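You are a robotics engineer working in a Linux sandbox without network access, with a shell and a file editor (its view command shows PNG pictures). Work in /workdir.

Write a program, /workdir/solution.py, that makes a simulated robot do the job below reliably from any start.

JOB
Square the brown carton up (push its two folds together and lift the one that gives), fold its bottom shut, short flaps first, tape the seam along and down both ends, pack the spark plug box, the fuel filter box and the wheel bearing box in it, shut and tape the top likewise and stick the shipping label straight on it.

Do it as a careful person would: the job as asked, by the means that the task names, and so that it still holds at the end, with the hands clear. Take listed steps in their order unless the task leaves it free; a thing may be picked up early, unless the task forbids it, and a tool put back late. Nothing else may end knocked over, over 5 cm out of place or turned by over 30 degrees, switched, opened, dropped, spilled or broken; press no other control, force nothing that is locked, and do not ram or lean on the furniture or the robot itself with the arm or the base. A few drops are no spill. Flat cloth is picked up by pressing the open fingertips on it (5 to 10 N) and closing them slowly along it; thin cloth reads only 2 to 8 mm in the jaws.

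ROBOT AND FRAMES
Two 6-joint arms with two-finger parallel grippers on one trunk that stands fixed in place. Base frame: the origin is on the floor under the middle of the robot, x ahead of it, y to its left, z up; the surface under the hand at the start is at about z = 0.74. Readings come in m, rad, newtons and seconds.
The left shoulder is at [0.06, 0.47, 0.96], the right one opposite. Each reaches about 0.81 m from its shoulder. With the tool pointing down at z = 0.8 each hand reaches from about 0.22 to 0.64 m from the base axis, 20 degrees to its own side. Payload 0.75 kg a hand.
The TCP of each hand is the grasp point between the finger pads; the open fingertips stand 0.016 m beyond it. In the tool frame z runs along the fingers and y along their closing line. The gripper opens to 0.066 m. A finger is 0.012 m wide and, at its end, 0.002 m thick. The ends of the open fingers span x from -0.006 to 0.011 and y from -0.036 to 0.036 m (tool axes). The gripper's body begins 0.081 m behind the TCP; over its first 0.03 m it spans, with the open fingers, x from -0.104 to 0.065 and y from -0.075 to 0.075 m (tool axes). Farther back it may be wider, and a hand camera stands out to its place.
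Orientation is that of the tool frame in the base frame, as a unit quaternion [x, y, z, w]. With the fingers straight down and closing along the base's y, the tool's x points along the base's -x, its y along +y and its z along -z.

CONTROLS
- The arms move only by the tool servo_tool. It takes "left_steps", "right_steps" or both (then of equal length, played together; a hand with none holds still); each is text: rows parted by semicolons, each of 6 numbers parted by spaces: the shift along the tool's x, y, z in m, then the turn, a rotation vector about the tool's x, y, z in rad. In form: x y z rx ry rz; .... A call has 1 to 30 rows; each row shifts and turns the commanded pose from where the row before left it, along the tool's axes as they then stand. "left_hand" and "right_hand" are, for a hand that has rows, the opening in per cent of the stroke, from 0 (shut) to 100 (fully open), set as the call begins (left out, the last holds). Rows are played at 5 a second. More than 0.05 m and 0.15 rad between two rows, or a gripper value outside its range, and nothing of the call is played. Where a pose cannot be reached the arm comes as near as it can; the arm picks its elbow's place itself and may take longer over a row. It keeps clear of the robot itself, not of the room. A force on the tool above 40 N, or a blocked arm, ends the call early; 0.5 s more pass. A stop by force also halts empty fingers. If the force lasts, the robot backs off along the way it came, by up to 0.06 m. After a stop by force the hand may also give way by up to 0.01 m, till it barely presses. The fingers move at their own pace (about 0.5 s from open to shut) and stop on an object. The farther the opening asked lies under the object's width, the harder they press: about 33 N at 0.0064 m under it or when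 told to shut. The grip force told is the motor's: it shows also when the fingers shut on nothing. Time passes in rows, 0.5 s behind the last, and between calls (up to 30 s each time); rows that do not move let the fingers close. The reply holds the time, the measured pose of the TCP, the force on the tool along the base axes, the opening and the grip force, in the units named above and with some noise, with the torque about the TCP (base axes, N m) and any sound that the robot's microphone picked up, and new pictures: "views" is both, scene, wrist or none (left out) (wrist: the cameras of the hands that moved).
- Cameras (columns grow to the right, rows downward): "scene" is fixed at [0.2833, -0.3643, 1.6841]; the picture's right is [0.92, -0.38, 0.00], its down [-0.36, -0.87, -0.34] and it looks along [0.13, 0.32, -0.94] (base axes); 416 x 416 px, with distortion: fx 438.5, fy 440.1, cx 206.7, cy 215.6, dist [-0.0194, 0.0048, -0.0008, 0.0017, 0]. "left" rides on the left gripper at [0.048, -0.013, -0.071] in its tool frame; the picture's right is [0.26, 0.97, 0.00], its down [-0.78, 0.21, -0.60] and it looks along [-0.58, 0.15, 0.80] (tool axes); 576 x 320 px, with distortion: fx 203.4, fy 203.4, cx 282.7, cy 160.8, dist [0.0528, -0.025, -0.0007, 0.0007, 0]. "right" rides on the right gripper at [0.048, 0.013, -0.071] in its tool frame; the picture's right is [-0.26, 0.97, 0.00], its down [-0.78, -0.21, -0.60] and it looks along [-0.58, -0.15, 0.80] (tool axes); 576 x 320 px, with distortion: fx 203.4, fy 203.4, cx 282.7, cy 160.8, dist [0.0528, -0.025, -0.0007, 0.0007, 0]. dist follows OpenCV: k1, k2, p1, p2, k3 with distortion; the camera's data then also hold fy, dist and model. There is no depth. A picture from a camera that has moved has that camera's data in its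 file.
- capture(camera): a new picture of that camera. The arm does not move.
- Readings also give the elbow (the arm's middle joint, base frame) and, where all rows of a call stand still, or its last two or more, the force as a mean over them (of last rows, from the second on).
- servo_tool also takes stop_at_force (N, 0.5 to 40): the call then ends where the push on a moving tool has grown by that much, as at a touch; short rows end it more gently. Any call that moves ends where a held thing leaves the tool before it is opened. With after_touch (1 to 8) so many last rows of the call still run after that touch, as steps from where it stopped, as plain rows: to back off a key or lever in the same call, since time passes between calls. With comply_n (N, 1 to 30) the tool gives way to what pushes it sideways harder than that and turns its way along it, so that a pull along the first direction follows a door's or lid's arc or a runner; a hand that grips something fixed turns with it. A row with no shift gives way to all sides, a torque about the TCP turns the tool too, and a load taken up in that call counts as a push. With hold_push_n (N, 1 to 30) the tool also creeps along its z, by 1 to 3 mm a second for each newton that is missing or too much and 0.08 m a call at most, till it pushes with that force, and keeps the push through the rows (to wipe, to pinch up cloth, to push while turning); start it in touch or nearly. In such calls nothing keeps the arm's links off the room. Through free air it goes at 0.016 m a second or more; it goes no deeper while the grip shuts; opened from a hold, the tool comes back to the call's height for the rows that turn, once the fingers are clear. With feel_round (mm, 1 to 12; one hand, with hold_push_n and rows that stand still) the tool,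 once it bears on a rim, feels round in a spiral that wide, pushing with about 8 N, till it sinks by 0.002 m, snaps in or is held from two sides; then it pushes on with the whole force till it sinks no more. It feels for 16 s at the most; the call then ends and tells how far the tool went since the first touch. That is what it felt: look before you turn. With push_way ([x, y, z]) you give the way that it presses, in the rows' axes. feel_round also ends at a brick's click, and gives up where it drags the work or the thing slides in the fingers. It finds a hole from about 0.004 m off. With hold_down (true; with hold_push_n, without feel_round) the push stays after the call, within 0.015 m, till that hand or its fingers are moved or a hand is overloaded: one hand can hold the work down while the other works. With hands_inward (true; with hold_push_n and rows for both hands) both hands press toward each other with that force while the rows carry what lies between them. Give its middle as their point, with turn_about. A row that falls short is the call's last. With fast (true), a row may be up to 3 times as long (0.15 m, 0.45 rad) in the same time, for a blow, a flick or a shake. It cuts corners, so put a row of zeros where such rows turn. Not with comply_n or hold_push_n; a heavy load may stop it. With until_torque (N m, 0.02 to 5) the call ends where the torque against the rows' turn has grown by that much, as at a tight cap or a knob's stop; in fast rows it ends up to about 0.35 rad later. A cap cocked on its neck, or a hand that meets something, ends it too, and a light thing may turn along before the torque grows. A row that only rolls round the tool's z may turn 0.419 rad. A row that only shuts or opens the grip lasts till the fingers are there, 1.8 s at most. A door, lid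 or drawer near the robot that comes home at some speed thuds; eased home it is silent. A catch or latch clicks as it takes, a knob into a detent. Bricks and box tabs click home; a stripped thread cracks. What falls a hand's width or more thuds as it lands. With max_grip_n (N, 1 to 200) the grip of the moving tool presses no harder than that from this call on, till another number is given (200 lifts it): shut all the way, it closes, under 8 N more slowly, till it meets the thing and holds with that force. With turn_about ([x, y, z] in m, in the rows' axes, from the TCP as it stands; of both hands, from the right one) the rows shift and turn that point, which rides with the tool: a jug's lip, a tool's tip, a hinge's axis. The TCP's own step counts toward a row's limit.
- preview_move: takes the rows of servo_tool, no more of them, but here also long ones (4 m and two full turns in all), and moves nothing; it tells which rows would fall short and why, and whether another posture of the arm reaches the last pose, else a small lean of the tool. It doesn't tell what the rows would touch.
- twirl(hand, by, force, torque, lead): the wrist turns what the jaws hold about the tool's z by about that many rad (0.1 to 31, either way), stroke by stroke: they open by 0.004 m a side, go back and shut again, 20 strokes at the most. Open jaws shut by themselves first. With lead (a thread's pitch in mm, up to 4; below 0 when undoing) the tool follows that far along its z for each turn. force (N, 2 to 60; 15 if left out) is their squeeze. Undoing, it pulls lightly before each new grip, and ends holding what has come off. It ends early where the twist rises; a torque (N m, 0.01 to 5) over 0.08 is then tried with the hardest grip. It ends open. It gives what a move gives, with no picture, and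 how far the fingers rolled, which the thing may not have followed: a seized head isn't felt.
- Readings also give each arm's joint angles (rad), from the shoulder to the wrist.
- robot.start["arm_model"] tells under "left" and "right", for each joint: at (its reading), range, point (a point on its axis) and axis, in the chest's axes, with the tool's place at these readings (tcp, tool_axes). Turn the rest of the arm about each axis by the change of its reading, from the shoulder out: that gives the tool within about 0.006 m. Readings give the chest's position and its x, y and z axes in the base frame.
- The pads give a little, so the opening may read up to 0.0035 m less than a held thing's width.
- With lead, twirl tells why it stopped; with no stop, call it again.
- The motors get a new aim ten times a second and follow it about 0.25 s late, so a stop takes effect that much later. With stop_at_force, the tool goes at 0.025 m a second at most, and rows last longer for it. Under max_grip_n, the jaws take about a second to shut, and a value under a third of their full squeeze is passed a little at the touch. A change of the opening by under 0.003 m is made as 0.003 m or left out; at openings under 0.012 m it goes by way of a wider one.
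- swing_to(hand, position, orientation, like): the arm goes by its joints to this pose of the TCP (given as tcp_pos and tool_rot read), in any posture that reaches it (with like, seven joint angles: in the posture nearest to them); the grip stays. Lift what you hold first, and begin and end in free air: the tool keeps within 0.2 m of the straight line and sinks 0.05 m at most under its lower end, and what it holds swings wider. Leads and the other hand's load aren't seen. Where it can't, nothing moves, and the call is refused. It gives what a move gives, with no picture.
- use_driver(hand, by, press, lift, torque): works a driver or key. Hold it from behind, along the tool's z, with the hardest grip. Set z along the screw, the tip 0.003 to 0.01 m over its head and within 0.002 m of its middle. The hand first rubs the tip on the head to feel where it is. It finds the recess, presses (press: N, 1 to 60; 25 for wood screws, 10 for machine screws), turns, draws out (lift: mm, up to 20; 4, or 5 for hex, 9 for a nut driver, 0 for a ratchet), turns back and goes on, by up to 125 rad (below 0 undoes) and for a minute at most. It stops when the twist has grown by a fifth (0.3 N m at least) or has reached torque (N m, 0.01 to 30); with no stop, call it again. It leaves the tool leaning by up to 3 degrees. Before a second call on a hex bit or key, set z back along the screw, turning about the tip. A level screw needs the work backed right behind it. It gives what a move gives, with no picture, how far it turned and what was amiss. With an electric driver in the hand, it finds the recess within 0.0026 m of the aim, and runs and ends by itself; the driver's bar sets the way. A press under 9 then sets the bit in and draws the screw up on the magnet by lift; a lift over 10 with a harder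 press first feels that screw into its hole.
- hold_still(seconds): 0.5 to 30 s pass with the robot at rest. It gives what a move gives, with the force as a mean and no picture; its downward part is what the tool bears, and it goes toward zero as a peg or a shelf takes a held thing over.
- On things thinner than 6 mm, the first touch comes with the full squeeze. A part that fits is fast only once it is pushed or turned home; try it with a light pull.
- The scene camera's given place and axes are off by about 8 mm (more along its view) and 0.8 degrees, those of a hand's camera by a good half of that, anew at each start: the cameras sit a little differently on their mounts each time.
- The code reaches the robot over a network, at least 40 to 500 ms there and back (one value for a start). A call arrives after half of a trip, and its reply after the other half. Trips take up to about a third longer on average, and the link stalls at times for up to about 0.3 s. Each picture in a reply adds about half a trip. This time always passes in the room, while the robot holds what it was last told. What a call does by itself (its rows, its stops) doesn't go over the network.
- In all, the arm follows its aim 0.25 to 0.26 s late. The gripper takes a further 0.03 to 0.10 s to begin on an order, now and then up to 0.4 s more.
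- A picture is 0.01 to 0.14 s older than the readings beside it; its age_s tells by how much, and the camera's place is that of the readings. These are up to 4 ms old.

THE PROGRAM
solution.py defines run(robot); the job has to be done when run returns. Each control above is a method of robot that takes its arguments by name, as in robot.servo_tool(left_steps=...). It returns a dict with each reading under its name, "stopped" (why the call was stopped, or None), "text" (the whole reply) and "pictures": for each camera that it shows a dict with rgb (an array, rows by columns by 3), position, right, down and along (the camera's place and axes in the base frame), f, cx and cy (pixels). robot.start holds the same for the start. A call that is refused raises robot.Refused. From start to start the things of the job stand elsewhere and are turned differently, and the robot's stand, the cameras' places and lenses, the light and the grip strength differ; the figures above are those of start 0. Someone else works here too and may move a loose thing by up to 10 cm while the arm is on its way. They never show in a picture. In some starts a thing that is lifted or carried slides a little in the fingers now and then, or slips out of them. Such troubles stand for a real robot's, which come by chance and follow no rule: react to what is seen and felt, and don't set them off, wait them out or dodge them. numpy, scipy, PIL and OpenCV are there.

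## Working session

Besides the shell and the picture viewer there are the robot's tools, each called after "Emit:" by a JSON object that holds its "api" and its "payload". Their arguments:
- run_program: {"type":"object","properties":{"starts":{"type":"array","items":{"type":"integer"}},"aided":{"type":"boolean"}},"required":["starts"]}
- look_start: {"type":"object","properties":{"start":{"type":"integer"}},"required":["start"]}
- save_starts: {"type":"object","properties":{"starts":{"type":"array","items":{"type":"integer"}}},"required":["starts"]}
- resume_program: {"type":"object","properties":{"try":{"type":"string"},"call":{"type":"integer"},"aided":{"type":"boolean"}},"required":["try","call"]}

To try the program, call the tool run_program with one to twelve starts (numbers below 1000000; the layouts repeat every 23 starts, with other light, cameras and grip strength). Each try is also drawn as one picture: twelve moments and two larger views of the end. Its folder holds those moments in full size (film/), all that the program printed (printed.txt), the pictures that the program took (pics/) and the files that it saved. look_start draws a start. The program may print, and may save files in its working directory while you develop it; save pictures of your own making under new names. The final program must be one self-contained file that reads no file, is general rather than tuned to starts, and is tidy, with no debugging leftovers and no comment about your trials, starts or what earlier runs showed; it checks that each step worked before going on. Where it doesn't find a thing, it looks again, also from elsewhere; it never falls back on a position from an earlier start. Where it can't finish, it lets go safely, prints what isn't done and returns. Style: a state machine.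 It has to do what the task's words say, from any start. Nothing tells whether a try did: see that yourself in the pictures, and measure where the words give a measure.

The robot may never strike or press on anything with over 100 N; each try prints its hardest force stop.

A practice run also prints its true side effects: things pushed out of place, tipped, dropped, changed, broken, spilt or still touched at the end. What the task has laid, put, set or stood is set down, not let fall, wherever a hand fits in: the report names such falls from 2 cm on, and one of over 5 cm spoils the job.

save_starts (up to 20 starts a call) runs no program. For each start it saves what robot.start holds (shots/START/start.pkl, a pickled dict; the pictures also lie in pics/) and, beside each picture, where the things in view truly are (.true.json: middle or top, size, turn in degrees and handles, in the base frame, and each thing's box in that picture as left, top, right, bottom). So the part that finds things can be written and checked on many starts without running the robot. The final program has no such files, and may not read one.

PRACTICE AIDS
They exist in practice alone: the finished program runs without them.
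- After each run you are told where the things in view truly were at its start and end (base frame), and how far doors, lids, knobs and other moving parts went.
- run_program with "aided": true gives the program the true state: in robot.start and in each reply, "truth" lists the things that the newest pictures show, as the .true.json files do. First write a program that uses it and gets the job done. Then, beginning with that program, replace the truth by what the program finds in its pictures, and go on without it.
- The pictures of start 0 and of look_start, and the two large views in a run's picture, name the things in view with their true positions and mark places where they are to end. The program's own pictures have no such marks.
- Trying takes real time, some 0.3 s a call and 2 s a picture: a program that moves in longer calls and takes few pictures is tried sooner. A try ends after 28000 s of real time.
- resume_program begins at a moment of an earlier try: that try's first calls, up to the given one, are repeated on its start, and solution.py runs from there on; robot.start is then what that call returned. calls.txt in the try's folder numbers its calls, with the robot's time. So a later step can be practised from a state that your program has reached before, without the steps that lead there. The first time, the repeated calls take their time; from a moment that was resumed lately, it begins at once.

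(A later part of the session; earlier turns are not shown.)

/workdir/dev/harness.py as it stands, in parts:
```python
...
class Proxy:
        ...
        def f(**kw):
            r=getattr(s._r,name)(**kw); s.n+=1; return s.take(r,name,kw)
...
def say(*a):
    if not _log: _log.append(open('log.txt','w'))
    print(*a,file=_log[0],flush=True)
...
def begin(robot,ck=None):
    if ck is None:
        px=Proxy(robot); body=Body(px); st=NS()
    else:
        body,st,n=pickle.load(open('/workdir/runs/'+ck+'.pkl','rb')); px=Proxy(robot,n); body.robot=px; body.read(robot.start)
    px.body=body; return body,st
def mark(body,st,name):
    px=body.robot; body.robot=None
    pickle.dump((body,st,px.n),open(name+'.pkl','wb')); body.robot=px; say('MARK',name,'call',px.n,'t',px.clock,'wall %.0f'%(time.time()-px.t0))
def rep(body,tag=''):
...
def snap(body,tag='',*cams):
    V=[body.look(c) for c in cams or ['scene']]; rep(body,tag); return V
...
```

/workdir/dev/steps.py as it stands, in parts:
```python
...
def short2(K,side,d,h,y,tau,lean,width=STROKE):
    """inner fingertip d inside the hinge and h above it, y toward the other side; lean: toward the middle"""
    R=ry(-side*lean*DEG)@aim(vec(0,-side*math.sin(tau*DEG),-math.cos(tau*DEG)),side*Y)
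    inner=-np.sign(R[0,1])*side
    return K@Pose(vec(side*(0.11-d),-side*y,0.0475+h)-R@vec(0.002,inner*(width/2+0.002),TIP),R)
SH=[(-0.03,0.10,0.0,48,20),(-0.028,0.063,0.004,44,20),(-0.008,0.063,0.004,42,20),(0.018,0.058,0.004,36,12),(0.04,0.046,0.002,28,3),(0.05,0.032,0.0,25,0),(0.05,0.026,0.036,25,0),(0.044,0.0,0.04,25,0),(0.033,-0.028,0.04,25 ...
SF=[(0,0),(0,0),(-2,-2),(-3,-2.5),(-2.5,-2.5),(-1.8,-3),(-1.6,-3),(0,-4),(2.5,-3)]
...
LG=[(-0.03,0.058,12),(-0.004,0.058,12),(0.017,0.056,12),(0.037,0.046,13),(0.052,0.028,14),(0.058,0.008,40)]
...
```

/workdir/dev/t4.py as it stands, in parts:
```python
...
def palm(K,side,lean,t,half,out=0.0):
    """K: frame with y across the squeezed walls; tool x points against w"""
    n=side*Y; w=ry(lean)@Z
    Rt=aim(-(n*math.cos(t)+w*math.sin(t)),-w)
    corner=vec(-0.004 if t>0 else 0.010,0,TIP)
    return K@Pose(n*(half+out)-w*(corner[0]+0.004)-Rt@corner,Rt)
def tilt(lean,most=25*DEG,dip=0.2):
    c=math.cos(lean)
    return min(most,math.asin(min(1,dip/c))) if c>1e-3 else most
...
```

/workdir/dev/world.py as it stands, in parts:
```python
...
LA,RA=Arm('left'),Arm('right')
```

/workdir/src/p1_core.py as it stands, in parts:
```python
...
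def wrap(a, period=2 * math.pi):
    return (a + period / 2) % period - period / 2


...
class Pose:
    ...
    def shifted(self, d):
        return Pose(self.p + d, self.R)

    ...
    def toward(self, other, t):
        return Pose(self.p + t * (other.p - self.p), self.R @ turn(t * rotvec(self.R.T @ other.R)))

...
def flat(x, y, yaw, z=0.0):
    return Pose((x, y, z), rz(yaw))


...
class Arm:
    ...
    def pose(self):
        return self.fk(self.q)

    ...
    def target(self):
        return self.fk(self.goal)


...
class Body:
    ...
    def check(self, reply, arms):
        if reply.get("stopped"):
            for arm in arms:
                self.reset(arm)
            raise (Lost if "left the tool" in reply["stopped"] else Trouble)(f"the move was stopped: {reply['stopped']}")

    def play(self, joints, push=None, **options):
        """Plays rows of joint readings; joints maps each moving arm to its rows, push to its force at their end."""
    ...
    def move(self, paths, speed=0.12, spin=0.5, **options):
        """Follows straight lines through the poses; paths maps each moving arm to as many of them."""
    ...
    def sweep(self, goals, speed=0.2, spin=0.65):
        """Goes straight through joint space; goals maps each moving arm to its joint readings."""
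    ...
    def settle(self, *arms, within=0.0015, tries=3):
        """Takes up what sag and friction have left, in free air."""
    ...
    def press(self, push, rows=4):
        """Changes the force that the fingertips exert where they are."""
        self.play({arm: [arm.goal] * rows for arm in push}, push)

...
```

```bash
cd /workdir/dev && for f in harness.py load.py use.sh lg.sh world.py geo.py steps.py t4.py e15.py e16.py e17.py e9.py; do echo "=== $f"; cat $f; done
```

```text
=== harness.py
from load import *
import traceback
class Proxy:
    def __init__(s,robot,n=0):
        s._r=robot; s.start=robot.start; s.Refused=robot.Refused; s.n=n; s.truth={}; s.t0=time.time(); s.clock=0; s.body=None; s.take(robot.start,'start',{})
    def take(s,r,name,kw):
        s.fresh={t['name']:t for t in r.get('truth') or []}; s.truth.update(s.fresh); s.clock=r.get('clock',s.clock); s.last=r
        e={k:v for k,v in r.items() if k!='pictures'}; e.update(call=name,kw=kw,n=s.n,wall=time.time()-s.t0,pics={})
        if s.body: e['arms']={h:dict(goal=a.goal.copy(),errors=a.errors.copy(),sent=a.sent.p.copy(),sentR=a.sent.R.copy(),push=a.push.copy()) for h,a in s.body.arms.items()}; e['scene_errors']=s.body.scene_errors
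        for c,p in (r.get('pictures') or {}).items():
            e['pics'][c]={k:v for k,v in p.items() if k!='rgb'}; fn='p%04d_%s.png'%(s.n,c); e['pics'][c]['file']=fn
            cv2.imwrite(fn,p['rgb'][...,::-1])
        with open('log.pkl','ab') as f: pickle.dump(e,f)
        for line in r.get('text','').split('\n'):
            if not line.startswith(('clock','left','right','chest','pictures','truth','taken')) and line.strip(): say('  #%d %s'%(s.n,line[:200]))
        return r
    def __getattr__(s,name):
        def f(**kw):
            r=getattr(s._r,name)(**kw); s.n+=1; return s.take(r,name,kw)
        return f
_log=[]
def say(*a):
    if not _log: _log.append(open('log.txt','w'))
    print(*a,file=_log[0],flush=True)
class NS: pass
def begin(robot,ck=None):
    if ck is None:
        px=Proxy(robot); body=Body(px); st=NS()
    else:
        body,st,n=pickle.load(open('/workdir/runs/'+ck+'.pkl','rb')); px=Proxy(robot,n); body.robot=px; body.read(robot.start)
    px.body=body; return body,st
def mark(body,st,name):
    px=body.robot; body.robot=None
    pickle.dump((body,st,px.n),open(name+'.pkl','wb')); body.robot=px; say('MARK',name,'call',px.n,'t',px.clock,'wall %.0f'%(time.time()-px.t0))
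def rep(body,tag=''):
    px=body.robot; out=[]
    for a in body.arms.values():
        out.append('%s e%s F%s w%.0f'%(a.name[0],np.round((a.pose.p-a.target.p)*1000).astype(int).tolist(),np.round(a.force).astype(int).tolist(),a.width*1000))
    T=px.fresh; c=''
    for n,t in sorted(T.items()):
        if 'now' in t: w=n.split(); c+=' %s%s:%.0f'%(w[2][0].upper(),w[3][0],t['now'])
    if 'brown carton' in T: t=T['brown carton']; c+=' C%s y%.0f t%s'%(t['centre'],t['yaw'],t['tilt'])
    say('%d %s'%(px.n,tag),*out,'|',c)
def snap(body,tag='',*cams):
    V=[body.look(c) for c in cams or ['scene']]; rep(body,tag); return V
def guarded(f):
    def run(robot):
        try: f(robot)
        except Exception: say(traceback.format_exc()[-900:])
    return run
def peek(b,arm,eye,tgt,low=0.80,keep=None,pitch=-0.3,go=True):
    """put the arm's camera at eye, looking at tgt (a little above the fingers)"""
    if not hasattr(arm,'seat'): arm.seat=b.look(arm.name).seat
    pts=np.vstack([HAND_BODY,finger_points(arm.width)]); best=[]
    for roll in np.arange(0,360,15)*DEG:
        T=Pose(eye,aim(vec(*tgt)-vec(*eye),vec(1,0.01,0.013))@rz(roll)@rx(pitch))@arm.seat.inv(); P=T@pts
        if P[:,2].min()>low and arm.room(T)>0.1 and (keep is None or keep(P)): best.append((abs(arm.ik(T)-arm.goal).max(),roll,T))
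    if not best: say('no peek',eye); return None
    T=min(best,key=lambda x:x[0])[2]
    if go: b.sweep({arm:arm.ik(T)}); b.call('hold_still',seconds=0.5); return b.look(arm.name)
    return T
def cpose(b):
    """true pose of the carton from its walls: x from right wall to left wall, z along the tube (toward the top flaps)"""
    T=b.robot.fresh; g=lambda n:T.get('brown carton '+n)
    return {n:vec(*t['centre']) for n in ('left wall','right wall','back wall') for t in [g(n)] if t},{n:vec(*t['axis']) for n in ('left wall','right wall','back wall') for t in [g(n)] if t}
=== load.py
import glob,pickle,json,time,os,sys
for _f in sorted(glob.glob('/workdir/src/p*.py')): exec(compile(open(_f).read(),_f,'exec'))
np.set_printoptions(precision=4,suppress=True,linewidth=170)
def readlog(d):
    out=[]
    with open(d+'/log.pkl','rb') as f:
        while True:
            try: e=pickle.load(f); out.append({**(out[-1] if out else {}),**e})
            except EOFError: return out
class Fake:
    class Refused(Exception): pass
    def __init__(s,start): s.start=start
def logviews(d,body=None):
    L=readlog(d); body=body or Body(Fake(L[0])); V=[]
    for e in L:
        body.read(e)
        if 'arms' in e:
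            for h,a in e['arms'].items(): body.arms[h].errors=a['errors']
            body.scene_errors=e['scene_errors']
        for c,p in e['pics'].items():
            v=View({**p,'rgb':cv2.imread(d+'/'+p['file'])[...,::-1].copy()},body.arms.get(c)); v.file=p['file']; v.e=e
            v.pose=v.placed(body.scene_errors if v.arm is None else v.arm.errors); V.append(v)
    return body,V
=== use.sh
#!/bin/bash
printf "import sys; sys.path.insert(0,'/workdir/dev')\n" > /workdir/solution.py; cat /workdir/dev/$1.py >> /workdir/solution.py; date
=== lg.sh
#!/bin/bash
# show the log of the newest run (or $1)
d=${1:-$(ls -d /workdir/runs/* | tail -1)}; cut -c1-${2:-190} $d/log.txt | sed 's/ [BFLR][bt]:-\?0\b//g'
=== world.py
from load import *
from truth0 import truth,flatpose
def obstacles(S,G):
    """S: spares board frame (x along .35), G: gun centre frame"""
    return dict(feeder=Block(S@flat(0.094,-0.02,0),0.142,0.12,0.082),red=Block(S@flat(-0.125,-0.03,0),0.026,0.088,0.032),green=Block(S@flat(-0.05,-0.055,0),0.036,0.07,0.04),
      blue=Block(S@flat(-0.045,0.055,0),0.048,0.048,0.03),handle=Block(G@flat(-0.089,-0.017,0),0.13,0.022,0.053),roll=Block(G@flat(0.035,0.01,0),0.106,0.106,0.064),roller=Block(G@flat(0.12,-0.035,0),0.07,0.056,0.063),
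      table=Block(flat(0.6,0,0),0.7,1.6,0.0),leaflet=Block(flat(0.8,-0.03,0),0.2,0.44,0.265))
def worlds():
    out={}
    for s in range(21):
        T=truth(s)
        if 'spares board' not in T: continue
        t=T['spares board']; S=flat(*t['centre'][:2],(t['yaw']+90)*DEG)
        g=T.get('red tape gun'); G=flat(*g['centre'][:2],g['yaw']*DEG) if g else flat(0.45,0.325,0)
        out[s]=obstacles(S,G)
    return out
W=worlds()
def check(arm,poses,width=STROKE,skip=(),tag='',wrist=1):
    pts=np.vstack([HAND_BODY,finger_points(width)]); P=np.vstack([p@pts for p in poses]); o={}
    for s,w in W.items():
        for k,b in w.items():
            if k in skip: continue
            d=b.distance(P).min()
            if d<o.get(k,(0.02,))[0]: o[k]=(round(d,3),s)
    Q=[arm.ik(p,wrist) for p in poses]; room=min(arm.room(p,wrist) for p in poses)
    if any(q is None for q in Q): print(tag,arm.name,'UNREACHABLE',[i for i,q in enumerate(Q) if q is None]); return
    Q=np.array(Q)/DEG
    print(tag,arm.name,'room %.0f jump %.0f'%(room/DEG,abs(np.diff(Q,axis=0)).max() if len(Q)>1 else 0),Q.min(0).round(),Q.max(0).round(),{k:(float(v[0]),v[1]) for k,v in o.items()})
LA,RA=Arm('left'),Arm('right')
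=== geo.py
from world import *
from scipy.spatial import cKDTree
class Box:
    def __init__(s,frame,half): s.frame=frame; s.half=vec(*half)
    distance=Block.distance
def panels(K,up=(0,0,0,0),down=(0,0)):
    """K at wall centre; up: near,far,left,right flap angles (deg); down: short,long"""
    o={}
    for n,yaw,d,w,h,a,a2 in (('near',180,0.11,0.075,0.0475,up[0],down[0]),('far',0,0.11,0.075,0.0475,up[1],down[0]),('left',90,0.075,0.11,0.051,up[2],down[1]),('right',-90,0.075,0.11,0.051,up[3],down[1])):
        F=K@Pose(R=rz(yaw*DEG))
        o[n+'W']=Box(F@Pose((d+0.00175,0,0)),(0.00175,w,h))
        o[n+'F']=Box(F@Pose((d,0,h),ry(-a*DEG))@Pose((0.00175,0,0.0375)),(0.00175,w-0.003,0.0375))
        o[n+'D']=Box(F@Pose((d,0,-h),ry(a2*DEG))@Pose((0.00175,0,-0.0375)),(0.00175,w-0.003,0.0375))
    return o
def dense(lo,hi): return lattice(lo,hi,0.006)
CAM=vec(0.052,0,-0.078)
def shell(P,lo,hi): 
    P=dense(lo,hi); return P[((abs(P-lo)<1e-6)|(abs(P-hi)<1e-6)).any(1)]
BODY=np.vstack([shell(0,(-0.03,-0.075,-0.105),(0.03,0.075,-0.075)),shell(0,(0.04,-0.027,-0.09),(0.064,0.027,-0.066)),shell(0,(-0.11,-0.022,-0.14),(-0.06,0.022,-0.09)),shell(0,(-0.033,-0.033,-0.23),(0.033,0.033,-0.105))])
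def limb(arm,pose,wrist):
    q=arm.ik(pose,wrist); _,p,_=arm.chain(q); return np.linspace(p[2],p[3],16)
def near(obs,P):
    d,k=min((b.distance(P).min(),k) for k,b in obs.items()); return '%s %.0f'%(k,d*1000)
def apart(PL,PR,wl=STROKE,wr=STROKE,bl=1,br=1,extra=None):
    A=PL@np.vstack([BODY,finger_points(wl)]); B=PR@np.vstack([BODY,finger_points(wr)])
    if extra is not None: A=np.vstack([A,extra])
    d=cKDTree(A).query(B)[0].min()
    try:
        a,b=limb(LA,PL,bl),limb(RA,PR,br)
        d=min(d,cKDTree(A).query(b)[0].min()-0.035,cKDTree(B).query(a)[0].min()-0.035,cKDTree(a).query(b)[0].min()-0.07)
    except Exception: pass
    return d
def short(K,side,d,h,y,tau,beta,width=STROKE):
    """inner fingertip d inside the hinge, h above it"""
    R=aim(vec(math.tan(beta*DEG) if side>0 else 0,-side*math.tan(tau*DEG),-1),side*Y)
    inner=-np.sign(R[0,1])*side
    return K@Pose(vec(side*(0.11-d),-side*y,0.0475+h)-R@vec(-0.002,inner*width/2,TIP),R)
SHORT=[(-0.035,0.09,0.01,54,28),(-0.035,0.058,0.01,46,22),(0.012,0.052,0.01,38,16),(0.04,0.04,0.022,32,12),(0.04,0.0,0.043,28,12),(0.036,-0.028,0.043,27,12)]
def long_(K,side,x,d,h,tau,skew=0,width=0.0):
    R=rz(skew*DEG)@aim(vec(0,-side*math.sin(tau*DEG),-math.cos(tau*DEG)),side*Y)
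    return K@Pose(vec(x,side*(0.075-d),0.051+h)-R@vec(0.010,0,TIP),R)
if __name__=='__main__':
    K=flat(0.419,0.027,0,0.866)
    for k in SHORT[:2]: print([round(r.room(short(K,r.side,*k))/DEG) for r in (LA,RA)])
    for k in ((-0.02,0.055,50),(0.03,0.045,45),(0.055,0.004,45)):
        a=max(0,math.degrees(math.atan2(k[0],k[1]))); O=panels(K,(90,90,a,a)); P={s:long_(K,s,0,*k) for s in (1,-1)}
        print(k,'a %.0f'%a,[(near(O,P[r.side]@BODY),round(r.room(P[r.side])/DEG)) for r in (LA,RA)],'apart %.0f'%(1000*apart(P[1],P[-1])))
=== steps.py
from geo import *
from t4 import palm,tilt
def short2(K,side,d,h,y,tau,lean,width=STROKE):
    """inner fingertip d inside the hinge and h above it, y toward the other side; lean: toward the middle"""
    R=ry(-side*lean*DEG)@aim(vec(0,-side*math.sin(tau*DEG),-math.cos(tau*DEG)),side*Y)
    inner=-np.sign(R[0,1])*side
    return K@Pose(vec(side*(0.11-d),-side*y,0.0475+h)-R@vec(0.002,inner*(width/2+0.002),TIP),R)
SH=[(-0.03,0.10,0.0,48,20),(-0.028,0.063,0.004,44,20),(-0.008,0.063,0.004,42,20),(0.018,0.058,0.004,36,12),(0.04,0.046,0.002,28,3),(0.05,0.032,0.0,25,0),(0.05,0.026,0.036,25,0),(0.044,0.0,0.04,25,0),(0.033,-0.028,0.04,25,0)]
SF=[(0,0),(0,0),(-2,-2),(-3,-2.5),(-2.5,-2.5),(-1.8,-3),(-1.6,-3),(0,-4),(2.5,-3)]
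def level(K,side,d,h,pitch,x=0.0):
    R=aim(vec(0,-side*math.cos(pitch*DEG),-math.sin(pitch*DEG)),-Z)
    return K@Pose(vec(x,side*(0.075-d),0.051+h)-R@vec(0.006,0,TIP),R)
LG=[(-0.03,0.058,12),(-0.004,0.058,12),(0.017,0.056,12),(0.037,0.046,13),(0.052,0.028,14),(0.058,0.008,40)]
if __name__=='__main__':
    K=flat(0.415,0.04,25*DEG,0.866)
    for k in SH+[(0.008,-0.028,0.04,25,0,0.012)]:
        a=max(0,math.degrees(math.atan2(k[0],k[1]))); O=panels(K,(a,a,0,0)); P={s:short2(K,s,*k) for s in (1,-1)}; w=k[5] if len(k)>5 else STROKE
        print(k,'a %.0f'%a,[(near(O,P[r.side]@BODY),near(O,P[r.side]@finger_points(w)),round(r.room(P[r.side])/DEG)) for r in (LA,RA)],'apart %.0f'%(1000*apart(P[1],P[-1],w,w)))
    for wr in (1,-1):
      for k in LG:
        a=max(0,math.degrees(math.atan2(k[0],k[1]))); O=panels(K,(90,90,a,a)); P={s:level(K,s,*k) for s in (1,-1)}
        print(wr,k,'a %.0f'%a,[(near(O,P[r.side]@BODY),round(r.room(P[r.side],wr)/DEG),(r.ik(P[r.side],wr)[3:]/DEG).round()) for r in (LA,RA)],'apart %.0f'%(1000*apart(P[1],P[-1],bl=wr,br=wr)))
    for arm in (LA,RA):
        P=[]
        for s in np.linspace(0,1,19):
            a=s*90*DEG; k=flat(0.433,0.02,0).toward(K,s); k.p[2]=TABLE+0.113*math.cos(a)+0.126*math.sin(a)
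            P.append(palm(k@Pose(R=ry(a)),arm.side,-70*DEG,tilt(-70*DEG+a),0.0785))
        check(arm,P+[P[-1].back(0.04)],wrist=-1)
=== t4.py
from world import *
def palm(K,side,lean,t,half,out=0.0):
    """K: frame with y across the squeezed walls; tool x points against w"""
    n=side*Y; w=ry(lean)@Z
    Rt=aim(-(n*math.cos(t)+w*math.sin(t)),-w)
    corner=vec(-0.004 if t>0 else 0.010,0,TIP)
    return K@Pose(n*(half+out)-w*(corner[0]+0.004)-Rt@corner,Rt)
def tilt(lean,most=25*DEG,dip=0.2):
    c=math.cos(lean)
    return min(most,math.asin(min(1,dip/c))) if c>1e-3 else most
if __name__=='__main__':
  for x,y in ((0.42,0.02),(0.40,0.05)):
    for l0 in (-90,-70,-55):
        for arm in (LA,RA):
            for wr in (1,-1):
                P=[]
                for s in np.linspace(0,1,19):
                    a=s*90*DEG; K=Pose((x,y,TABLE+0.113*math.cos(a)+0.126*math.sin(a)),ry(a))
                    P.append(palm(K,arm.side,l0*DEG,tilt(l0*DEG+a),0.0785))
                check(arm,P,tag='%.2f %.2f lean %d wr %d'%(x,y,l0,wr),wrist=wr)
=== e15.py
from harness import *
from e6 import clear
from t4 import palm,tilt
@guarded
def run(robot):
    b,st=begin(robot,'016_start20/a140'); L,R=b.left,b.right; P=(L,R); snap(b)
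    def fork(side,y,z,tilt,x):
        Rt=aim(vec(0,-side*math.sin(tilt),-math.cos(tilt)),side*Y)
        return Pose(vec(x,y,TABLE+max(z,0.003+0.012*math.sin(tilt)))-Rt@vec(-0.002,0,TIP),Rt)
    def both(a,f,y0,tl,tr,x,low):
        a*=DEG; f*=DEG; s=math.sin(a/2)
        return {L:fork(1,y0+0.22*math.cos(f)+0.003*s,0.22*math.sin(f)+0.001-low,tl*DEG,x),
                R:fork(-1,y0-0.148*math.cos(a-f)-0.003*s,-0.001+0.15*math.sin(a-f)-low,tr*DEG,x)}
    last=vec(137,45,-0.103,54,20,0.467,0)
    for F,*k in ((2,120,45,-0.07,45,28,0.455,0.003),(1.5,105,50,-0.02,35,32,0.44,0.006),(1,95,58,0.03,30,38,0.43,0.008),(0.5,88,70,0.07,28,42,0.43,0.008),(0,84,81,0.095,28,42,0.43,0.008)):
        Q=[both(*x) for x in np.linspace(last,k,4)[1:]]; last=k
        c=clear([p[a] for p in Q for a in P])
        if c[0]<0.002: say('clear',c); return
        b.move({L:[p[L] for p in Q],R:[p[R] for p in Q]},speed=0.06,push={L:-F*Y,R:F*Y}); rep(b,'a %d %d'%tuple(k[:2]))
    b.move({L:L.target.shifted(0.03*Y),R:R.target.shifted(-0.02*Y+0.01*Z)},speed=0.04); snap(b,'off')
    b.move({L:L.target.shifted(0.06*Y+0.03*Z),R:R.target.shifted(-0.04*Y+0.15*Z)}); b.sweep({a:REST for a in P}); snap(b,'rest'); mark(b,st,'lying')
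    T=b.robot.fresh; c0=vec(*T['brown carton']['centre']); c1=vec(*T['brown carton back wall']['centre']); yaw=(T['brown carton']['yaw']+90)*DEG; say(c0,c1,yaw)
    K0=flat(*((c0+c1)/2)[:2],0,TABLE+0.113)@Pose((0,-0.012,0)); l0=-70*DEG
    hold=lambda K,a,s,out=0: palm(K,a.side,l0,tilt(l0+s*90*DEG),0.0785,out)
    def at(s):
        a=s*90*DEG; k=K0.toward(flat(0.42,0.03,0),min(1,2*s)); k.p[2]=TABLE+0.113*math.cos(a)+0.126*math.sin(a)+0.015
        return k@Pose(R=ry(a))
    c=clear([hold(K0,a,0,0.04) for a in P]); say(c)
    if c[0]<0.004: return
    b.sweep({a:a.ik(hold(K0,a,0,0.05).shifted(0.12*Z),-1) for a in P}); b.move({a:hold(K0,a,0,0.04) for a in P}); b.settle(L,R)
    b.move({a:hold(K0,a,0) for a in P},speed=0.03); rep(b,'touch')
    b.press({a:-a.side*14*Y for a in P}); snap(b,'squeezed'); mark(b,st,'held')
    b.move({a:hold(at(0),a,0) for a in P},speed=0.04)
    for s0 in (0,0.5):
        b.move({a:[hold(at(s),a,s) for s in s0+np.arange(1,6)*0.1] for a in P},speed=0.08,spin=0.4); rep(b,'s %.1f'%(s0+0.5))
        if abs(b.left.pose.p-b.left.target.p).max()>0.012: return
    snap(b,'turned')
    b.move({a:a.target.shifted(-0.015*Z) for a in P},speed=0.02); rep(b,'down')
    b.press({a:0*Z for a in P})
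    b.move({a:a.target.shifted(0.03*a.side*Y) for a in P},speed=0.03); snap(b,'off')
    b.move({a:a.target.shifted(0.05*a.side*Y+0.15*Z) for a in P}); b.sweep({a:REST for a in P}); snap(b,'rest'); mark(b,st,'up')
=== e16.py
from harness import *
from e6 import clear
from t4 import palm,tilt
@guarded
def run(robot):
    b,st=begin(robot,'040_start20/lying'); L,R=b.left,b.right; P=(L,R); snap(b)
    K0=flat(0.433,0.02,0,TABLE+0.113); l0=-70*DEG
    hold=lambda K,a,s,out=0: palm(K,a.side,l0,tilt(l0+s*90*DEG),0.0785,out)
    def at(s):
        a=s*90*DEG; k=K0.toward(flat(0.42,0.03,0),min(1,2*s)); k.p[2]=TABLE+0.113*math.cos(a)+0.126*math.sin(a)+0.015
        return k@Pose(R=ry(a))
    c=clear([hold(K0,a,0,0.04) for a in P]); say(c)
    if c[0]<0.004: return
    b.sweep({a:a.ik(hold(K0,a,0,0.05).shifted(0.12*Z),-1) for a in P}); b.move({a:hold(K0,a,0,0.045) for a in P}); b.settle(L,R)
    b.move({a:hold(K0,a,0) for a in P},speed=0.03); rep(b,'touch')
    b.press({a:-a.side*14*Y for a in P}); snap(b,'squeezed'); mark(b,st,'held')
    b.move({a:hold(at(0),a,0) for a in P},speed=0.04)
    for s0 in (0,0.5):
        b.move({a:[hold(at(s),a,s) for s in s0+np.arange(1,6)*0.1] for a in P},speed=0.08,spin=0.4); rep(b,'s %.1f'%(s0+0.5))
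        if abs(b.left.pose.p-b.left.target.p).max()>0.012: return
    snap(b,'turned')
    b.move({a:a.target.shifted(-0.015*Z) for a in P},speed=0.02); rep(b,'down')
    b.press({a:0*Z for a in P})
    b.move({a:a.target.shifted(0.03*a.side*Y) for a in P},speed=0.03); snap(b,'off')
    b.move({a:a.target.shifted(0.05*a.side*Y+0.15*Z) for a in P}); b.sweep({a:REST for a in P}); snap(b,'rest'); mark(b,st,'up')
=== e17.py
from harness import *
from geo import short,SHORT,long_
def where(b):
    t=b.robot.fresh['brown carton']; c=vec(*t['centre']); yaw=wrap(t['yaw']*DEG,math.pi)
    return Pose(c,rz(yaw))@Pose((0,-0.0768,0))
@guarded
def run(robot):
    b,st=begin(robot,'041_start20/up'); L,R=b.left,b.right; P=(L,R)
    K=flat(0.419,0.027,0,0.866)
    b.sweep({a:a.ik(short(K,a.side,*SHORT[0]).shifted(0.12*a.side*Y+0.03*Z)) for a in P})
    b.move({a:[short(K,a.side,*k) for k in SHORT[:2]] for a in P}); rep(b,'beside'); b.settle(*P); snap(b,'beside')
    for i,F in ((2,vec(-2.5,0,0)),(3,vec(-2,0,-2)),(4,vec(0,0,-3.5)),(5,vec(2,0,-2.5))):
        b.move({a:short(K,a.side,*SHORT[i]) for a in P},speed=0.04,push={a:F*vec(a.side,1,1) for a in P}); rep(b,'k%d'%i)
    snap(b,'125'); mark(b,st,'s125')
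    w=0.012
    b.move({a:short(K,a.side,0.031,-0.03,0.043,27,10) for a in P},speed=0.03,push={a:-1*Z for a in P})
    b.play({a:[a.goal]*6 for a in P},left_hand=w/STROKE*100,right_hand=w/STROKE*100,max_grip_n=15)
    snap(b,'pinched')
    b.play({a:[a.goal]*4 for a in P},left_hand=100,right_hand=100,max_grip_n=200,push={a:0*Z for a in P}); rep(b,'open')
    b.move({a:[short(K,a.side,0.031,0.0,0.043,28,12),short(K,a.side,0.031,0.04,0.022,32,12),short(K,a.side,0.02,0.10,0,50,20)] for a in P},speed=0.06); snap(b,'out'); mark(b,st,'short')
    K=where(b); say(K.p,K.yaw/DEG)
    b.move({a:[long_(K,a.side,a.side*0.08,-0.03,0.11,50),long_(K,a.side,0,-0.03,0.10,50),long_(K,a.side,0,-0.025,0.055,50)] for a in P}); b.settle(*P); rep(b,'outside')
    for k,F in (((0.0,0.057,50),(2.5,0)),((0.012,0.056,48),(3,0.5)),((0.03,0.048,45),(2.5,1.5)),((0.048,0.03,45),(1.5,2.5)),((0.055,0.004,45),(0,4))):
        b.move({a:long_(K,a.side,0,*k) for a in P},speed=0.03,push={a:-a.side*F[0]*Y-F[1]*Z for a in P}); rep(b,str(k))
    snap(b,'shut'); mark(b,st,'shut')
    b.move({a:[long_(K,a.side,0,0.045,0.04,45),long_(K,a.side,0,0.0,0.09,45)] for a in P},speed=0.04,push={a:0*Z for a in P}); snap(b,'let go'); mark(b,st,'ajar')
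=== e9.py
from harness import *
def gunpose(p,heading,lean):
    return Pose(p,rz(heading)@ry(lean)@np.column_stack([-Z,-X,Y]))
def gun(b,H):
    t=b.robot.fresh.get('red tape gun'); say('     gun',t and (t['centre'],t['yaw'],t['tilt']),'pred',(b.left.pose@H.inv()@vec(-0.141,0.05,0)).round(3),[ (n,t) for n,t in b.robot.fresh.items() if 'tape' in n and 'gun' not in n])
@guarded
def run(robot):
    b,st=begin(robot,'023_start20/hang'); L,R=b.left,b.right
    Rg=gunpose(Z,10*DEG,0).R@ry(37*DEG); G=Pose(vec(0.322,0.065,0.985)-Rg@vec(-0.141,0.05,0),Rg); H=G.inv()@L.pose; st.H=H; say(G.p)
    L.push=3.8*Z
    h=0*DEG
    hang=lambda x,z,l: gunpose(vec(x,0.125,z),h,l*DEG)@H
    # right hand presses the carton and watches
    Rt=aim(vec(0,math.sin(0.9),-math.cos(0.9)),Z)
    P=tip_at(vec(0.44,0.0,0.7535),Rt)
    b.sweep({R:R.ik(P.back(0.05).shifted(0.05*Z))}); b.move({R:P},speed=0.05); b.press({R:-12*Z})
    b.move({L:hang(0.37,0.80,10)}); b.settle(L); snap(b,'over','right','scene'); gun(b,H)
    b.move({L:hang(0.37,0.762,10)},speed=0.03); b.press({L:-2*Z}); snap(b,'pressed','right'); gun(b,H); mark(b,st,'pressed')
    for x in (0.41,0.45,0.49):
        b.move({L:hang(x,0.762,10)},speed=0.04); snap(b,'x %.2f'%x,'right'); gun(b,H)
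    snap(b); gun(b,H); mark(b,st,'laid')
    b.move({L:hang(0.50,0.80,10)},speed=0.04,push={L:3.8*Z}); snap(b,'up','right','scene'); gun(b,H); mark(b,st,'up')
```

View /workdir/start0/pics/000_scene.png

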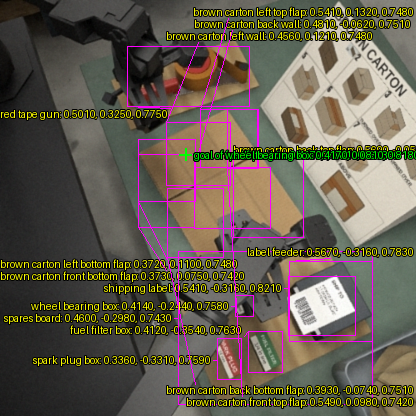

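```bash
cd /workdir && cat > dev/e18.py <<'EOF'
from harness import *
from t4 import palm,tilt
from steps import short2,SH,SF,level,LG
def where(b):
    t=b.robot.fresh['brown carton']; c=vec(*t['centre']); yaw=wrap(t['yaw']*DEG,math.pi)
    return Pose(c,rz(yaw))@Pose((0,-0.0768,0))
@guarded
def run(robot):
    b,st=begin(robot,'041_start20/held'); L,R=b.left,b.right; P=(L,R)
    K0=flat(0.433,0.02,0,TABLE+0.113); l0=-70*DEG; K1=flat(0.415,0.04,25*DEG)
    hold=lambda K,a,s,out=0: palm(K,a.side,l0,tilt(l0+s*90*DEG),0.0785,out)
    def at(s):
        a=s*90*DEG; k=K0.toward(K1,min(1,2*s)); k.R=rz(25*DEG*max(0,2*s-1)); k.p[2]=TABLE+0.113*math.cos(a)+0.126*math.sin(a)+0.015
        return k@Pose(R=ry(a))
    b.move({a:hold(at(0),a,0) for a in P},speed=0.04)
    for s0 in (0,0.5):
        b.move({a:[hold(at(s),a,s) for s in s0+np.arange(1,6)*0.1] for a in P},speed=0.08,spin=0.4,push={a:-a.side*14*at(s0+0.5).R[:,1] for a in P}); rep(b,'s %.1f'%(s0+0.5))
        if abs(b.left.pose.p-b.left.target.p).max()>0.012: return
    n=K1.R[:,1]
    b.move({a:a.target.shifted(-0.015*Z) for a in P},speed=0.02); rep(b,'down')
    b.press({a:0*Z for a in P})
    b.move({a:a.target.shifted(0.03*a.side*n) for a in P},speed=0.03); snap(b,'off'); mark(b,st,'off')
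    b.move({a:a.target.shifted(0.03*a.side*n+0.15*Z) for a in P}); b.sweep({a:REST for a in P}); snap(b,'rest'); mark(b,st,'up')
    K=where(b); say(K.p,K.yaw/DEG); K.p[2]=0.866
    b.sweep({a:a.ik(short2(K,a.side,*SH[0]).shifted(0.12*a.side*n+0.03*Z)) for a in P})
    b.move({a:[short2(K,a.side,*k) for k in SH[:2]] for a in P}); b.settle(*P); snap(b,'beside')
    for k,F in zip(SH[2:],SF[2:]):
        b.move({a:short2(K,a.side,*k) for a in P},speed=0.04,push={a:K.R@vec(a.side*F[0],0,F[1]) for a in P}); rep(b,str(k))
        if max(abs(a.pose.p-a.target.p).max() for a in P)>0.014: snap(b,'stuck'); return
    snap(b,'125'); mark(b,st,'s125')
    w=0.012
    b.play({a:[a.goal]*7 for a in P},left_hand=w/STROKE*100,right_hand=w/STROKE*100,max_grip_n=15,push={a:-1*Z for a in P})
    snap(b,'pinched'); mark(b,st,'pinched')
    b.play({a:[a.goal]*4 for a in P},left_hand=100,right_hand=100,max_grip_n=200,push={a:0*Z for a in P}); rep(b,'open')
    b.move({a:[short2(K,a.side,0.033,0.0,0.04,25,0),short2(K,a.side,0.033,0.04,0.03,25,0),short2(K,a.side,0.02,0.10,0,48,10)] for a in P},speed=0.06); snap(b,'out'); mark(b,st,'short')
EOF
cd dev && cat > t5.py <<'EOF'
from steps import *
K0=flat(0.433,0.02,0,TABLE+0.113); l0=-70*DEG; K1=flat(0.415,0.04,25*DEG)
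hold=lambda K,a,s,out=0: palm(K,a.side,l0,tilt(l0+s*90*DEG),0.0785,out)
def at(s):
    a=s*90*DEG; k=K0.toward(K1,min(1,2*s)); k.R=rz(25*DEG*max(0,2*s-1)); k.p[2]=TABLE+0.113*math.cos(a)+0.126*math.sin(a)+0.015
    return k@Pose(R=ry(a))
n=K1.R[:,1]
for a in (LA,RA):
    P=[hold(at(s),a,s) for s in np.linspace(0,1,21)]; e=P[-1].shifted(-0.015*Z); f=e.shifted(0.03*a.side*n); g=f.shifted(0.03*a.side*n+0.15*Z)
    check(a,P+[e,f,g],wrist=-1)
EOF
python3 t5.py; python3 steps.py; cd ..; dev/use.sh e18
```

```text
 left room 35 jump 34 [ 23.  -6. 117. -74. -68. -57.] [ 33.  35. 140. -40. -49.  61.] {}
 right room 9 jump 16 [  21.   30.   56. -103.  -95.  -57.] [ 37.  61. 117. -35. -53.  96.] {}
(-0.03, 0.1, 0.0, 48, 20) a 0 [('leftF 46', 'farF 32', 26), ('rightF 46', 'nearF 32', 46)] apart 174
(-0.028, 0.063, 0.004, 44, 20) a 0 [('leftF 14', 'farF 2', 24), ('rightF 14', 'nearF 2', 48)] apart 158
(-0.008, 0.063, 0.004, 42, 20) a 0 [('leftF 17', 'farF -0', 25), ('rightF 17', 'nearF -0', 45)] apart 120
(0.018, 0.058, 0.004, 36, 12) a 17 [('leftF 18', 'farF -2', 36), ('rightF 18', 'nearF -2', 43)] apart 82
(0.04, 0.046, 0.002, 28, 3) a 41 [('leftF 16', 'farF -1', 40), ('rightF 16', 'nearF -1', 42)] apart 56
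(0.05, 0.032, 0.0, 25, 0) a 57 [('leftF 7', 'farF -2', 38), ('rightF 7', 'nearF -2', 41)] apart 44
(0.05, 0.026, 0.036, 25, 0) a 63 [('leftF 16', 'farF -1', 29), ('rightF 16', 'nearF -1', 36)] apart 40
(0.044, 0.0, 0.04, 25, 0) a 90 [('leftF 14', 'farF -2', 27), ('rightF 14', 'nearF -2', 36)] apart 52
(0.033, -0.028, 0.04, 25, 0) a 130 [('leftF 14', 'farF -1', 25), ('rightF 14', 'nearF -1', 36)] apart 74
(0.008, -0.028, 0.04, 25, 0, 0.012) a 164 [('leftF 14', 'farF -2', 25), ('rightF 14', 'nearF -2', 36)] apart 70
1 (-0.03, 0.058, 12) a 0 [('leftF 113', 23, array([ 134.,   46., -152.])), ('rightF 113', 25, array([  79.,   86., -110.]))] apart 207
1 (-0.004, 0.058, 12) a 0 [('leftF 88', 22, array([ 137.,   44., -153.])), ('rightF 88', 25, array([  80.,   84., -109.]))] apart 155
1 (0.017, 0.056, 12) a 17 [('leftF 74', 22, array([ 139.,   43., -153.])), ('rightF 74', 24, array([  80.,   82., -109.]))] apart 113
1 (0.037, 0.046, 13) a 39 [('leftW 53', 21, array([ 140.,   41., -154.])), ('rightW 53', 23, array([  80.,   79., -109.]))] apart 72
1 (0.052, 0.028, 14) a 62 [('leftW 35', 19, array([ 142.,   41., -155.])), ('rightW 35', 21, array([  80.,   77., -109.]))] apart 42
1 (0.058, 0.008, 40) a 82 [('leftW 40', 11, array([ 63.,  18., -75.])), ('rightW 40', 23, array([ 51.,  73., -89.]))] apart 24
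-1 (-0.03, 0.058, 12) a 0 [('leftF 113', 40, array([-46., -46.,  28.])), ('rightF 113', 19, array([-101.,  -86.,   70.]))] apart 207
-1 (-0.004, 0.058, 12) a 0 [('leftF 88', 37, array([-43., -44.,  27.])), ('rightF 88', 21, array([-100.,  -84.,   71.]))] apart 155
-1 (0.017, 0.056, 12) a 17 [('leftF 74', 36, array([-41., -43.,  27.])), ('rightF 74', 23, array([-100.,  -82.,   71.]))] apart 113
-1 (0.037, 0.046, 13) a 39 [('leftW 53', 34, array([-40., -41.,  26.])), ('rightW 53', 23, array([-100.,  -79.,   71.]))] apart 72
-1 (0.052, 0.028, 14) a 62 [('leftW 35', 34, array([-38., -41.,  25.])), ('rightW 35', 21, array([-100.,  -77.,   71.]))] apart 42
-1 (0.058, 0.008, 40) a 82 [('leftW 40', 11, array([-117.,  -18.,  105.])), ('rightW 40', 23, array([-129.,  -73.,   91.]))] apart 24
 left room 33 jump 8 [ 28.  24. 121. -52. -67. -58.] [ 33.  37. 139. -39. -58.  32.] {}
 right room 9 jump 11 [  23.   35.   58. -103.  -90.  -58.] [ 36.  61. 116. -35. -55.  82.] {}
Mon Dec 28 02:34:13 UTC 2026
```

Emit:
{"api": "resume_program", "payload": {"try": "041_start20", "call": 105, "aided": true}}

```text
start 20: the program ran to its end; ended at 199 s after 23 calls; force stops 0; side effects: pk carton left bottom is still touched; pk carton back bottom is still touched; pk carton right bottom is still touched; picture: runs/045_start20/film.png
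truly, at the start (base frame, m): brown carton middle [0.465, 0.105, 0.742], turned -90.0 degrees; spark plug box middle [0.355, -0.325, 0.759], turned -90.0 degrees; brown carton inside top [0.42, 0.105, 0.818], turned -90.0 degrees; fuel filter box middle [0.43, -0.35, 0.763], turned -90.0 degrees; wheel bearing box middle [0.435, -0.24, 0.758], turned -90.0 degrees; shipping label middle [0.56, -0.315, 0.821], turned -90.0 degrees; spares board middle [0.48, -0.295, 0.743], turned -90.0 degrees; label feeder middle [0.586, -0.315, 0.783], turned -90.0 degrees; brown carton left bottom flap middle [0.38, 0.14, 0.748], turned to 0.0 degrees (shut 90.0, open 0.0); brown carton front bottom flap middle [0.376, 0.105, 0.742], turned to 0.0 degrees (shut 90.0, open 0.0); brown carton left wall middle [0.465, 0.14, 0.748], turned to 2.0 degrees (shut 90.0, open 0.0); brown carton back bottom flap middle [0.376, -0.045, 0.751], turned to 0.0 degrees (shut 90.0, open 0.0); brown carton back wall middle [0.465, -0.045, 0.751], turned to 178.0 degrees (shut 90.0, open 0.0); brown carton right bottom flap middle [0.38, -0.08, 0.744], turned to -0.0 degrees (shut 90.0, open 0.0); brown carton left top flap middle [0.55, 0.14, 0.748], turned to 0.0 degrees (shut 90.0, open 0.0); brown carton front top flap middle [0.554, 0.105, 0.742], turned to 0.0 degrees (shut 90.0, open 0.0)
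truly, at the end (base frame, m): brown carton middle [0.4, 0.11, 0.866], turned -166.0 degrees; brown carton inside top [0.418, 0.035, 0.911], turned -166.0 degrees; brown carton left bottom flap middle [0.493, 0.052, 0.911], turned to 94.0 degrees (shut 90.0, open 0.0); brown carton right bottom flap middle [0.347, 0.02, 0.924], turned to 73.6 degrees (shut 90.0, open 0.0); brown carton left wall middle [0.53, 0.063, 0.866], turned to 92.4 degrees (shut 90.0, open 0.0); brown carton right wall middle [0.312, 0.01, 0.866], turned to 92.4 degrees (shut 90.0, open 0.0); brown carton back bottom flap middle [0.443, -0.04, 0.955], turned to -2.8 degrees (shut 90.0, open 0.0); brown carton front bottom flap middle [0.399, 0.111, 0.955], turned to -1.5 degrees (shut 90.0, open 0.0); brown carton back wall middle [0.442, -0.038, 0.866], turned to 87.6 degrees (shut 90.0, open 0.0); brown carton left top flap middle [0.53, 0.063, 0.782], turned to 0.0 degrees (shut 90.0, open 0.0); brown carton right top flap middle [0.312, 0.01, 0.781], turned to 0.1 degrees (shut 90.0, open 0.0); brown carton front top flap middle [0.4, 0.11, 0.778], turned to 0.4 degrees (shut 90.0, open 0.0); carton leaflet middle [0.785, -0.03, 0.873], turned -90.0 degrees; red tape gun middle [0.479, 0.34, 0.775], turned 0.0 degrees; tape gun board middle [0.48, 0.34, 0.743], turned -90.0 degrees; spares board middle [0.48, -0.295, 0.743], turned -90.0 degrees
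truly, parts that move: brown carton left bottom flap turns from 90 (shut) to 0 (open) degrees: 0 at the start, 0 to 94 on the way, 94 at the end; brown carton front bottom flap turns from 90 (shut) to 0 (open) degrees: 0 at the start, -1.9 to 0.1 on the way, -1.5 at the end; brown carton left wall turns from 90 (shut) to 0 (open) degrees: 2 at the start, 2 to 98.2 on the way, 92.4 at the end; brown carton back bottom flap turns from 90 (shut) to 0 (open) degrees: 0 at the start, -2.9 to 0 on the way, -2.8 at the end; brown carton back wall turns from 90 (shut) to 0 (open) degrees: 178 at the start, 81.8 to 178 on the way, 87.6 at the end; brown carton right bottom flap turns from 90 (shut) to 0 (open) degrees: -0 at the start, -0 to 73.6 on the way, 73.6 at the end; brown carton left top flap turns from 90 (shut) to 0 (open) degrees: 0 at the start, 0 to 0 on the way, 0 at the end; brown carton front top flap turns from 90 (shut) to 0 (open) degrees: 0 at the start, 0 to 0.5 on the way, 0.4 at the end
```

```bash
cd /workdir && dev/lg.sh "" 230; ls $(ls -d runs/* | tail -1)
```

```text
107 s 0.5 l e[-2, -3, -1] F[-3, 14, -5] w66 r e[-1, 3, 4] F[-6, -16, 0] w66 |  Bw:88 Lw:92 C[0.411, 0.114, 0.924] y-180 t89
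108 s 1.0 l e[0, 0, -3] F[-1, 11, 4] w66 r e[-4, 4, 3] F[-9, -18, 3] w66 |  Bw:92 Lw:88 C[0.381, 0.109, 0.88] y-154 t88
109 down l e[-1, -1, -1] F[-12, 16, 7] w66 r e[-3, 3, 3] F[-8, -20, 4] w66 |  Bw:90 Lw:90 C[0.379, 0.107, 0.866] y-154 t88
112 off l e[0, 0, 0] F[6, -5, -9] w66 r e[1, 1, 1] F[-5, -2, 2] w66 |  Bw:90 Lw:90 Rw:90 C[0.382, 0.107, 0.866] y-155 t90
MARK off call 112 t 168.2 wall 20
116 rest l e[1, -1, 0] F[2, -1, -5] w66 r e[1, 0, -1] F[6, -1, 3] w66 |  C[0.382, 0.107, 0.866] y-155 t90
MARK up call 116 t 180.1 wall 29
[0.4145 0.0374 0.866 ] 25.0
121 beside l e[0, -1, -1] F[0, -1, -6] w66 r e[1, 0, -1] F[6, 4, -1] w66 |  Bw:90 Lw:90 Rw:90 C[0.382, 0.106, 0.866] y-155 t90
122 (-0.008, 0.063, 0.004, 42, 20) l e[0, 0, -2] F[14, -5, 1] w66 r e[-1, 1, 0] F[-11, -8, 0] w66 |  Bw:90 Lb:11 Lw:90 Rb:10 Rw:90 C[0.381, 0.106, 0.866] y-154 t90
123 (0.018, 0.058, 0.004, 36, 12) l e[1, 3, -4] F[-7, 11, -2] w66 r e[1, 1, -2] F[-12, -12, -1] w66 |  Bb:-2 Bw:82 Fb:-1 Lb:27 Lw:98 Rb:22 Rw:98 C[0.372, 0.101, 0.866] y-151 t90
124 (0.04, 0.046, 0.002, 28, 3) l e[5, 5, -2] F[-8, 12, -2] w65 r e[-2, 1, 0] F[-10, -12, 1] w65 |  Bb:-2 Bw:85 Fb:-2 Lb:43 Lw:95 Rb:42 Rw:95 C[0.371, 0.101, 0.866] y-149 t90
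125 (0.05, 0.032, 0.0, 25, 0) l e[4, 3, -2] F[-7, 9, 0] w66 r e[-1, 3, 2] F[-4, -3, 5] w66 |  Bb:-2 Bw:87 Fb:-2 Lb:60 Lw:93 Rb:57 Rw:93 C[0.372, 0.102, 0.866] y-148 t90
126 (0.05, 0.026, 0.036, 25, 0) l e[1, 2, 1] F[-13, 14, 1] w66 r e[5, -1, 3] F[-7, -13, 3] w66 |  Bb:-2 Bw:86 Fb:-2 Lb:64 Lw:94 Rb:61 Rw:94 C[0.397, 0.109, 0.866] y-166 t90
127 (0.044, 0.0, 0.04, 25, 0) l e[-2, -1, -2] F[2, -3, 8] w66 r e[10, 0, 15] F[10, 8, 23] w66 |  Bb:-3 Bw:88 Fb:-2 Lb:92 Lw:92 Rb:74 Rw:92 C[0.4, 0.11, 0.866] y-166 t90
128 stuck l e[-2, -1, -2] F[2, -3, 8] w66 r e[10, 0, 15] F[10, 8, 23] w66 |  Bb:-3 Bw:88 Fb:-2 Lb:94 Lw:92 Rb:74 Rw:92 C[0.4, 0.11, 0.866] y-166 t90
calls.txt
film
film.png
log.pkl
log.txt
off.pkl
p0105_scene.png
p0112_scene.png
p0116_scene.png
p0121_scene.png
p0128_scene.png
pics
printed.txt
solution.py
up.pkl
```

View /workdir/runs/045_start20/film.png

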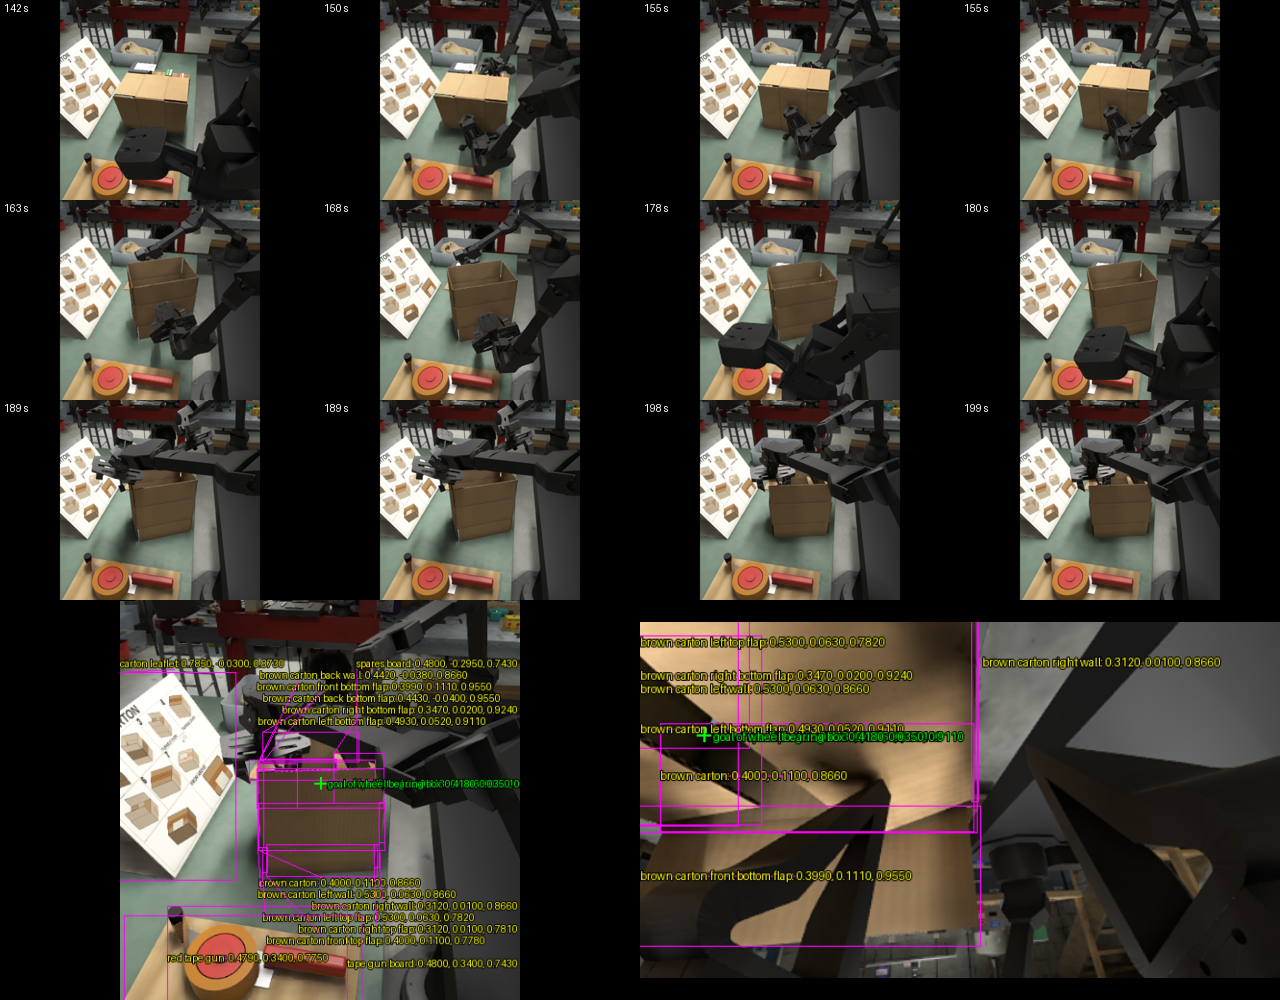

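```bash
cd /workdir && cat > dev/e19.py <<'EOF'
from harness import *
from steps import short2,SH,SF,level,LG
from e18 import where
@guarded
def run(robot):
    b,st=begin(robot,'045_start20/up'); L,R=b.left,b.right; P=(L,R)
    K=flat(0.4145,0.0374,25*DEG,0.866); n=K.R[:,1]
    b.sweep({a:a.ik(short2(K,a.side,*SH[0]).shifted(0.12*a.side*n+0.03*Z)) for a in P})
    b.move({a:[short2(K,a.side,*k) for k in SH[:2]] for a in P}); b.settle(*P); snap(b,'beside'); mark(b,st,'beside')
    for k,F in zip(SH[2:6],SF[2:6]):
        b.move({a:short2(K,a.side,*k) for a in P},speed=0.04,push={a:K.R@vec(a.side*F[0],0,F[1]) for a in P})
    snap(b,'60'); mark(b,st,'s60')
    for d in (0.015,-0.015):
        b.move({a:a.target.shifted(d*n) for a in P},speed=0.03); snap(b,'both %.3f'%d)
    for d in (0.008,0.008,-0.008,-0.008):
        b.move({a:a.target.shifted(d*n*a.side) for a in P},speed=0.03); snap(b,'own %.3f'%d)
    b.move({a:short2(K,a.side,0.02,0.10,0,40,0) for a in P},speed=0.04,push={a:0*Z for a in P}); snap(b,'off')
EOF
dev/use.sh e19
```

```text
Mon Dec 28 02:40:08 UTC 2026
```

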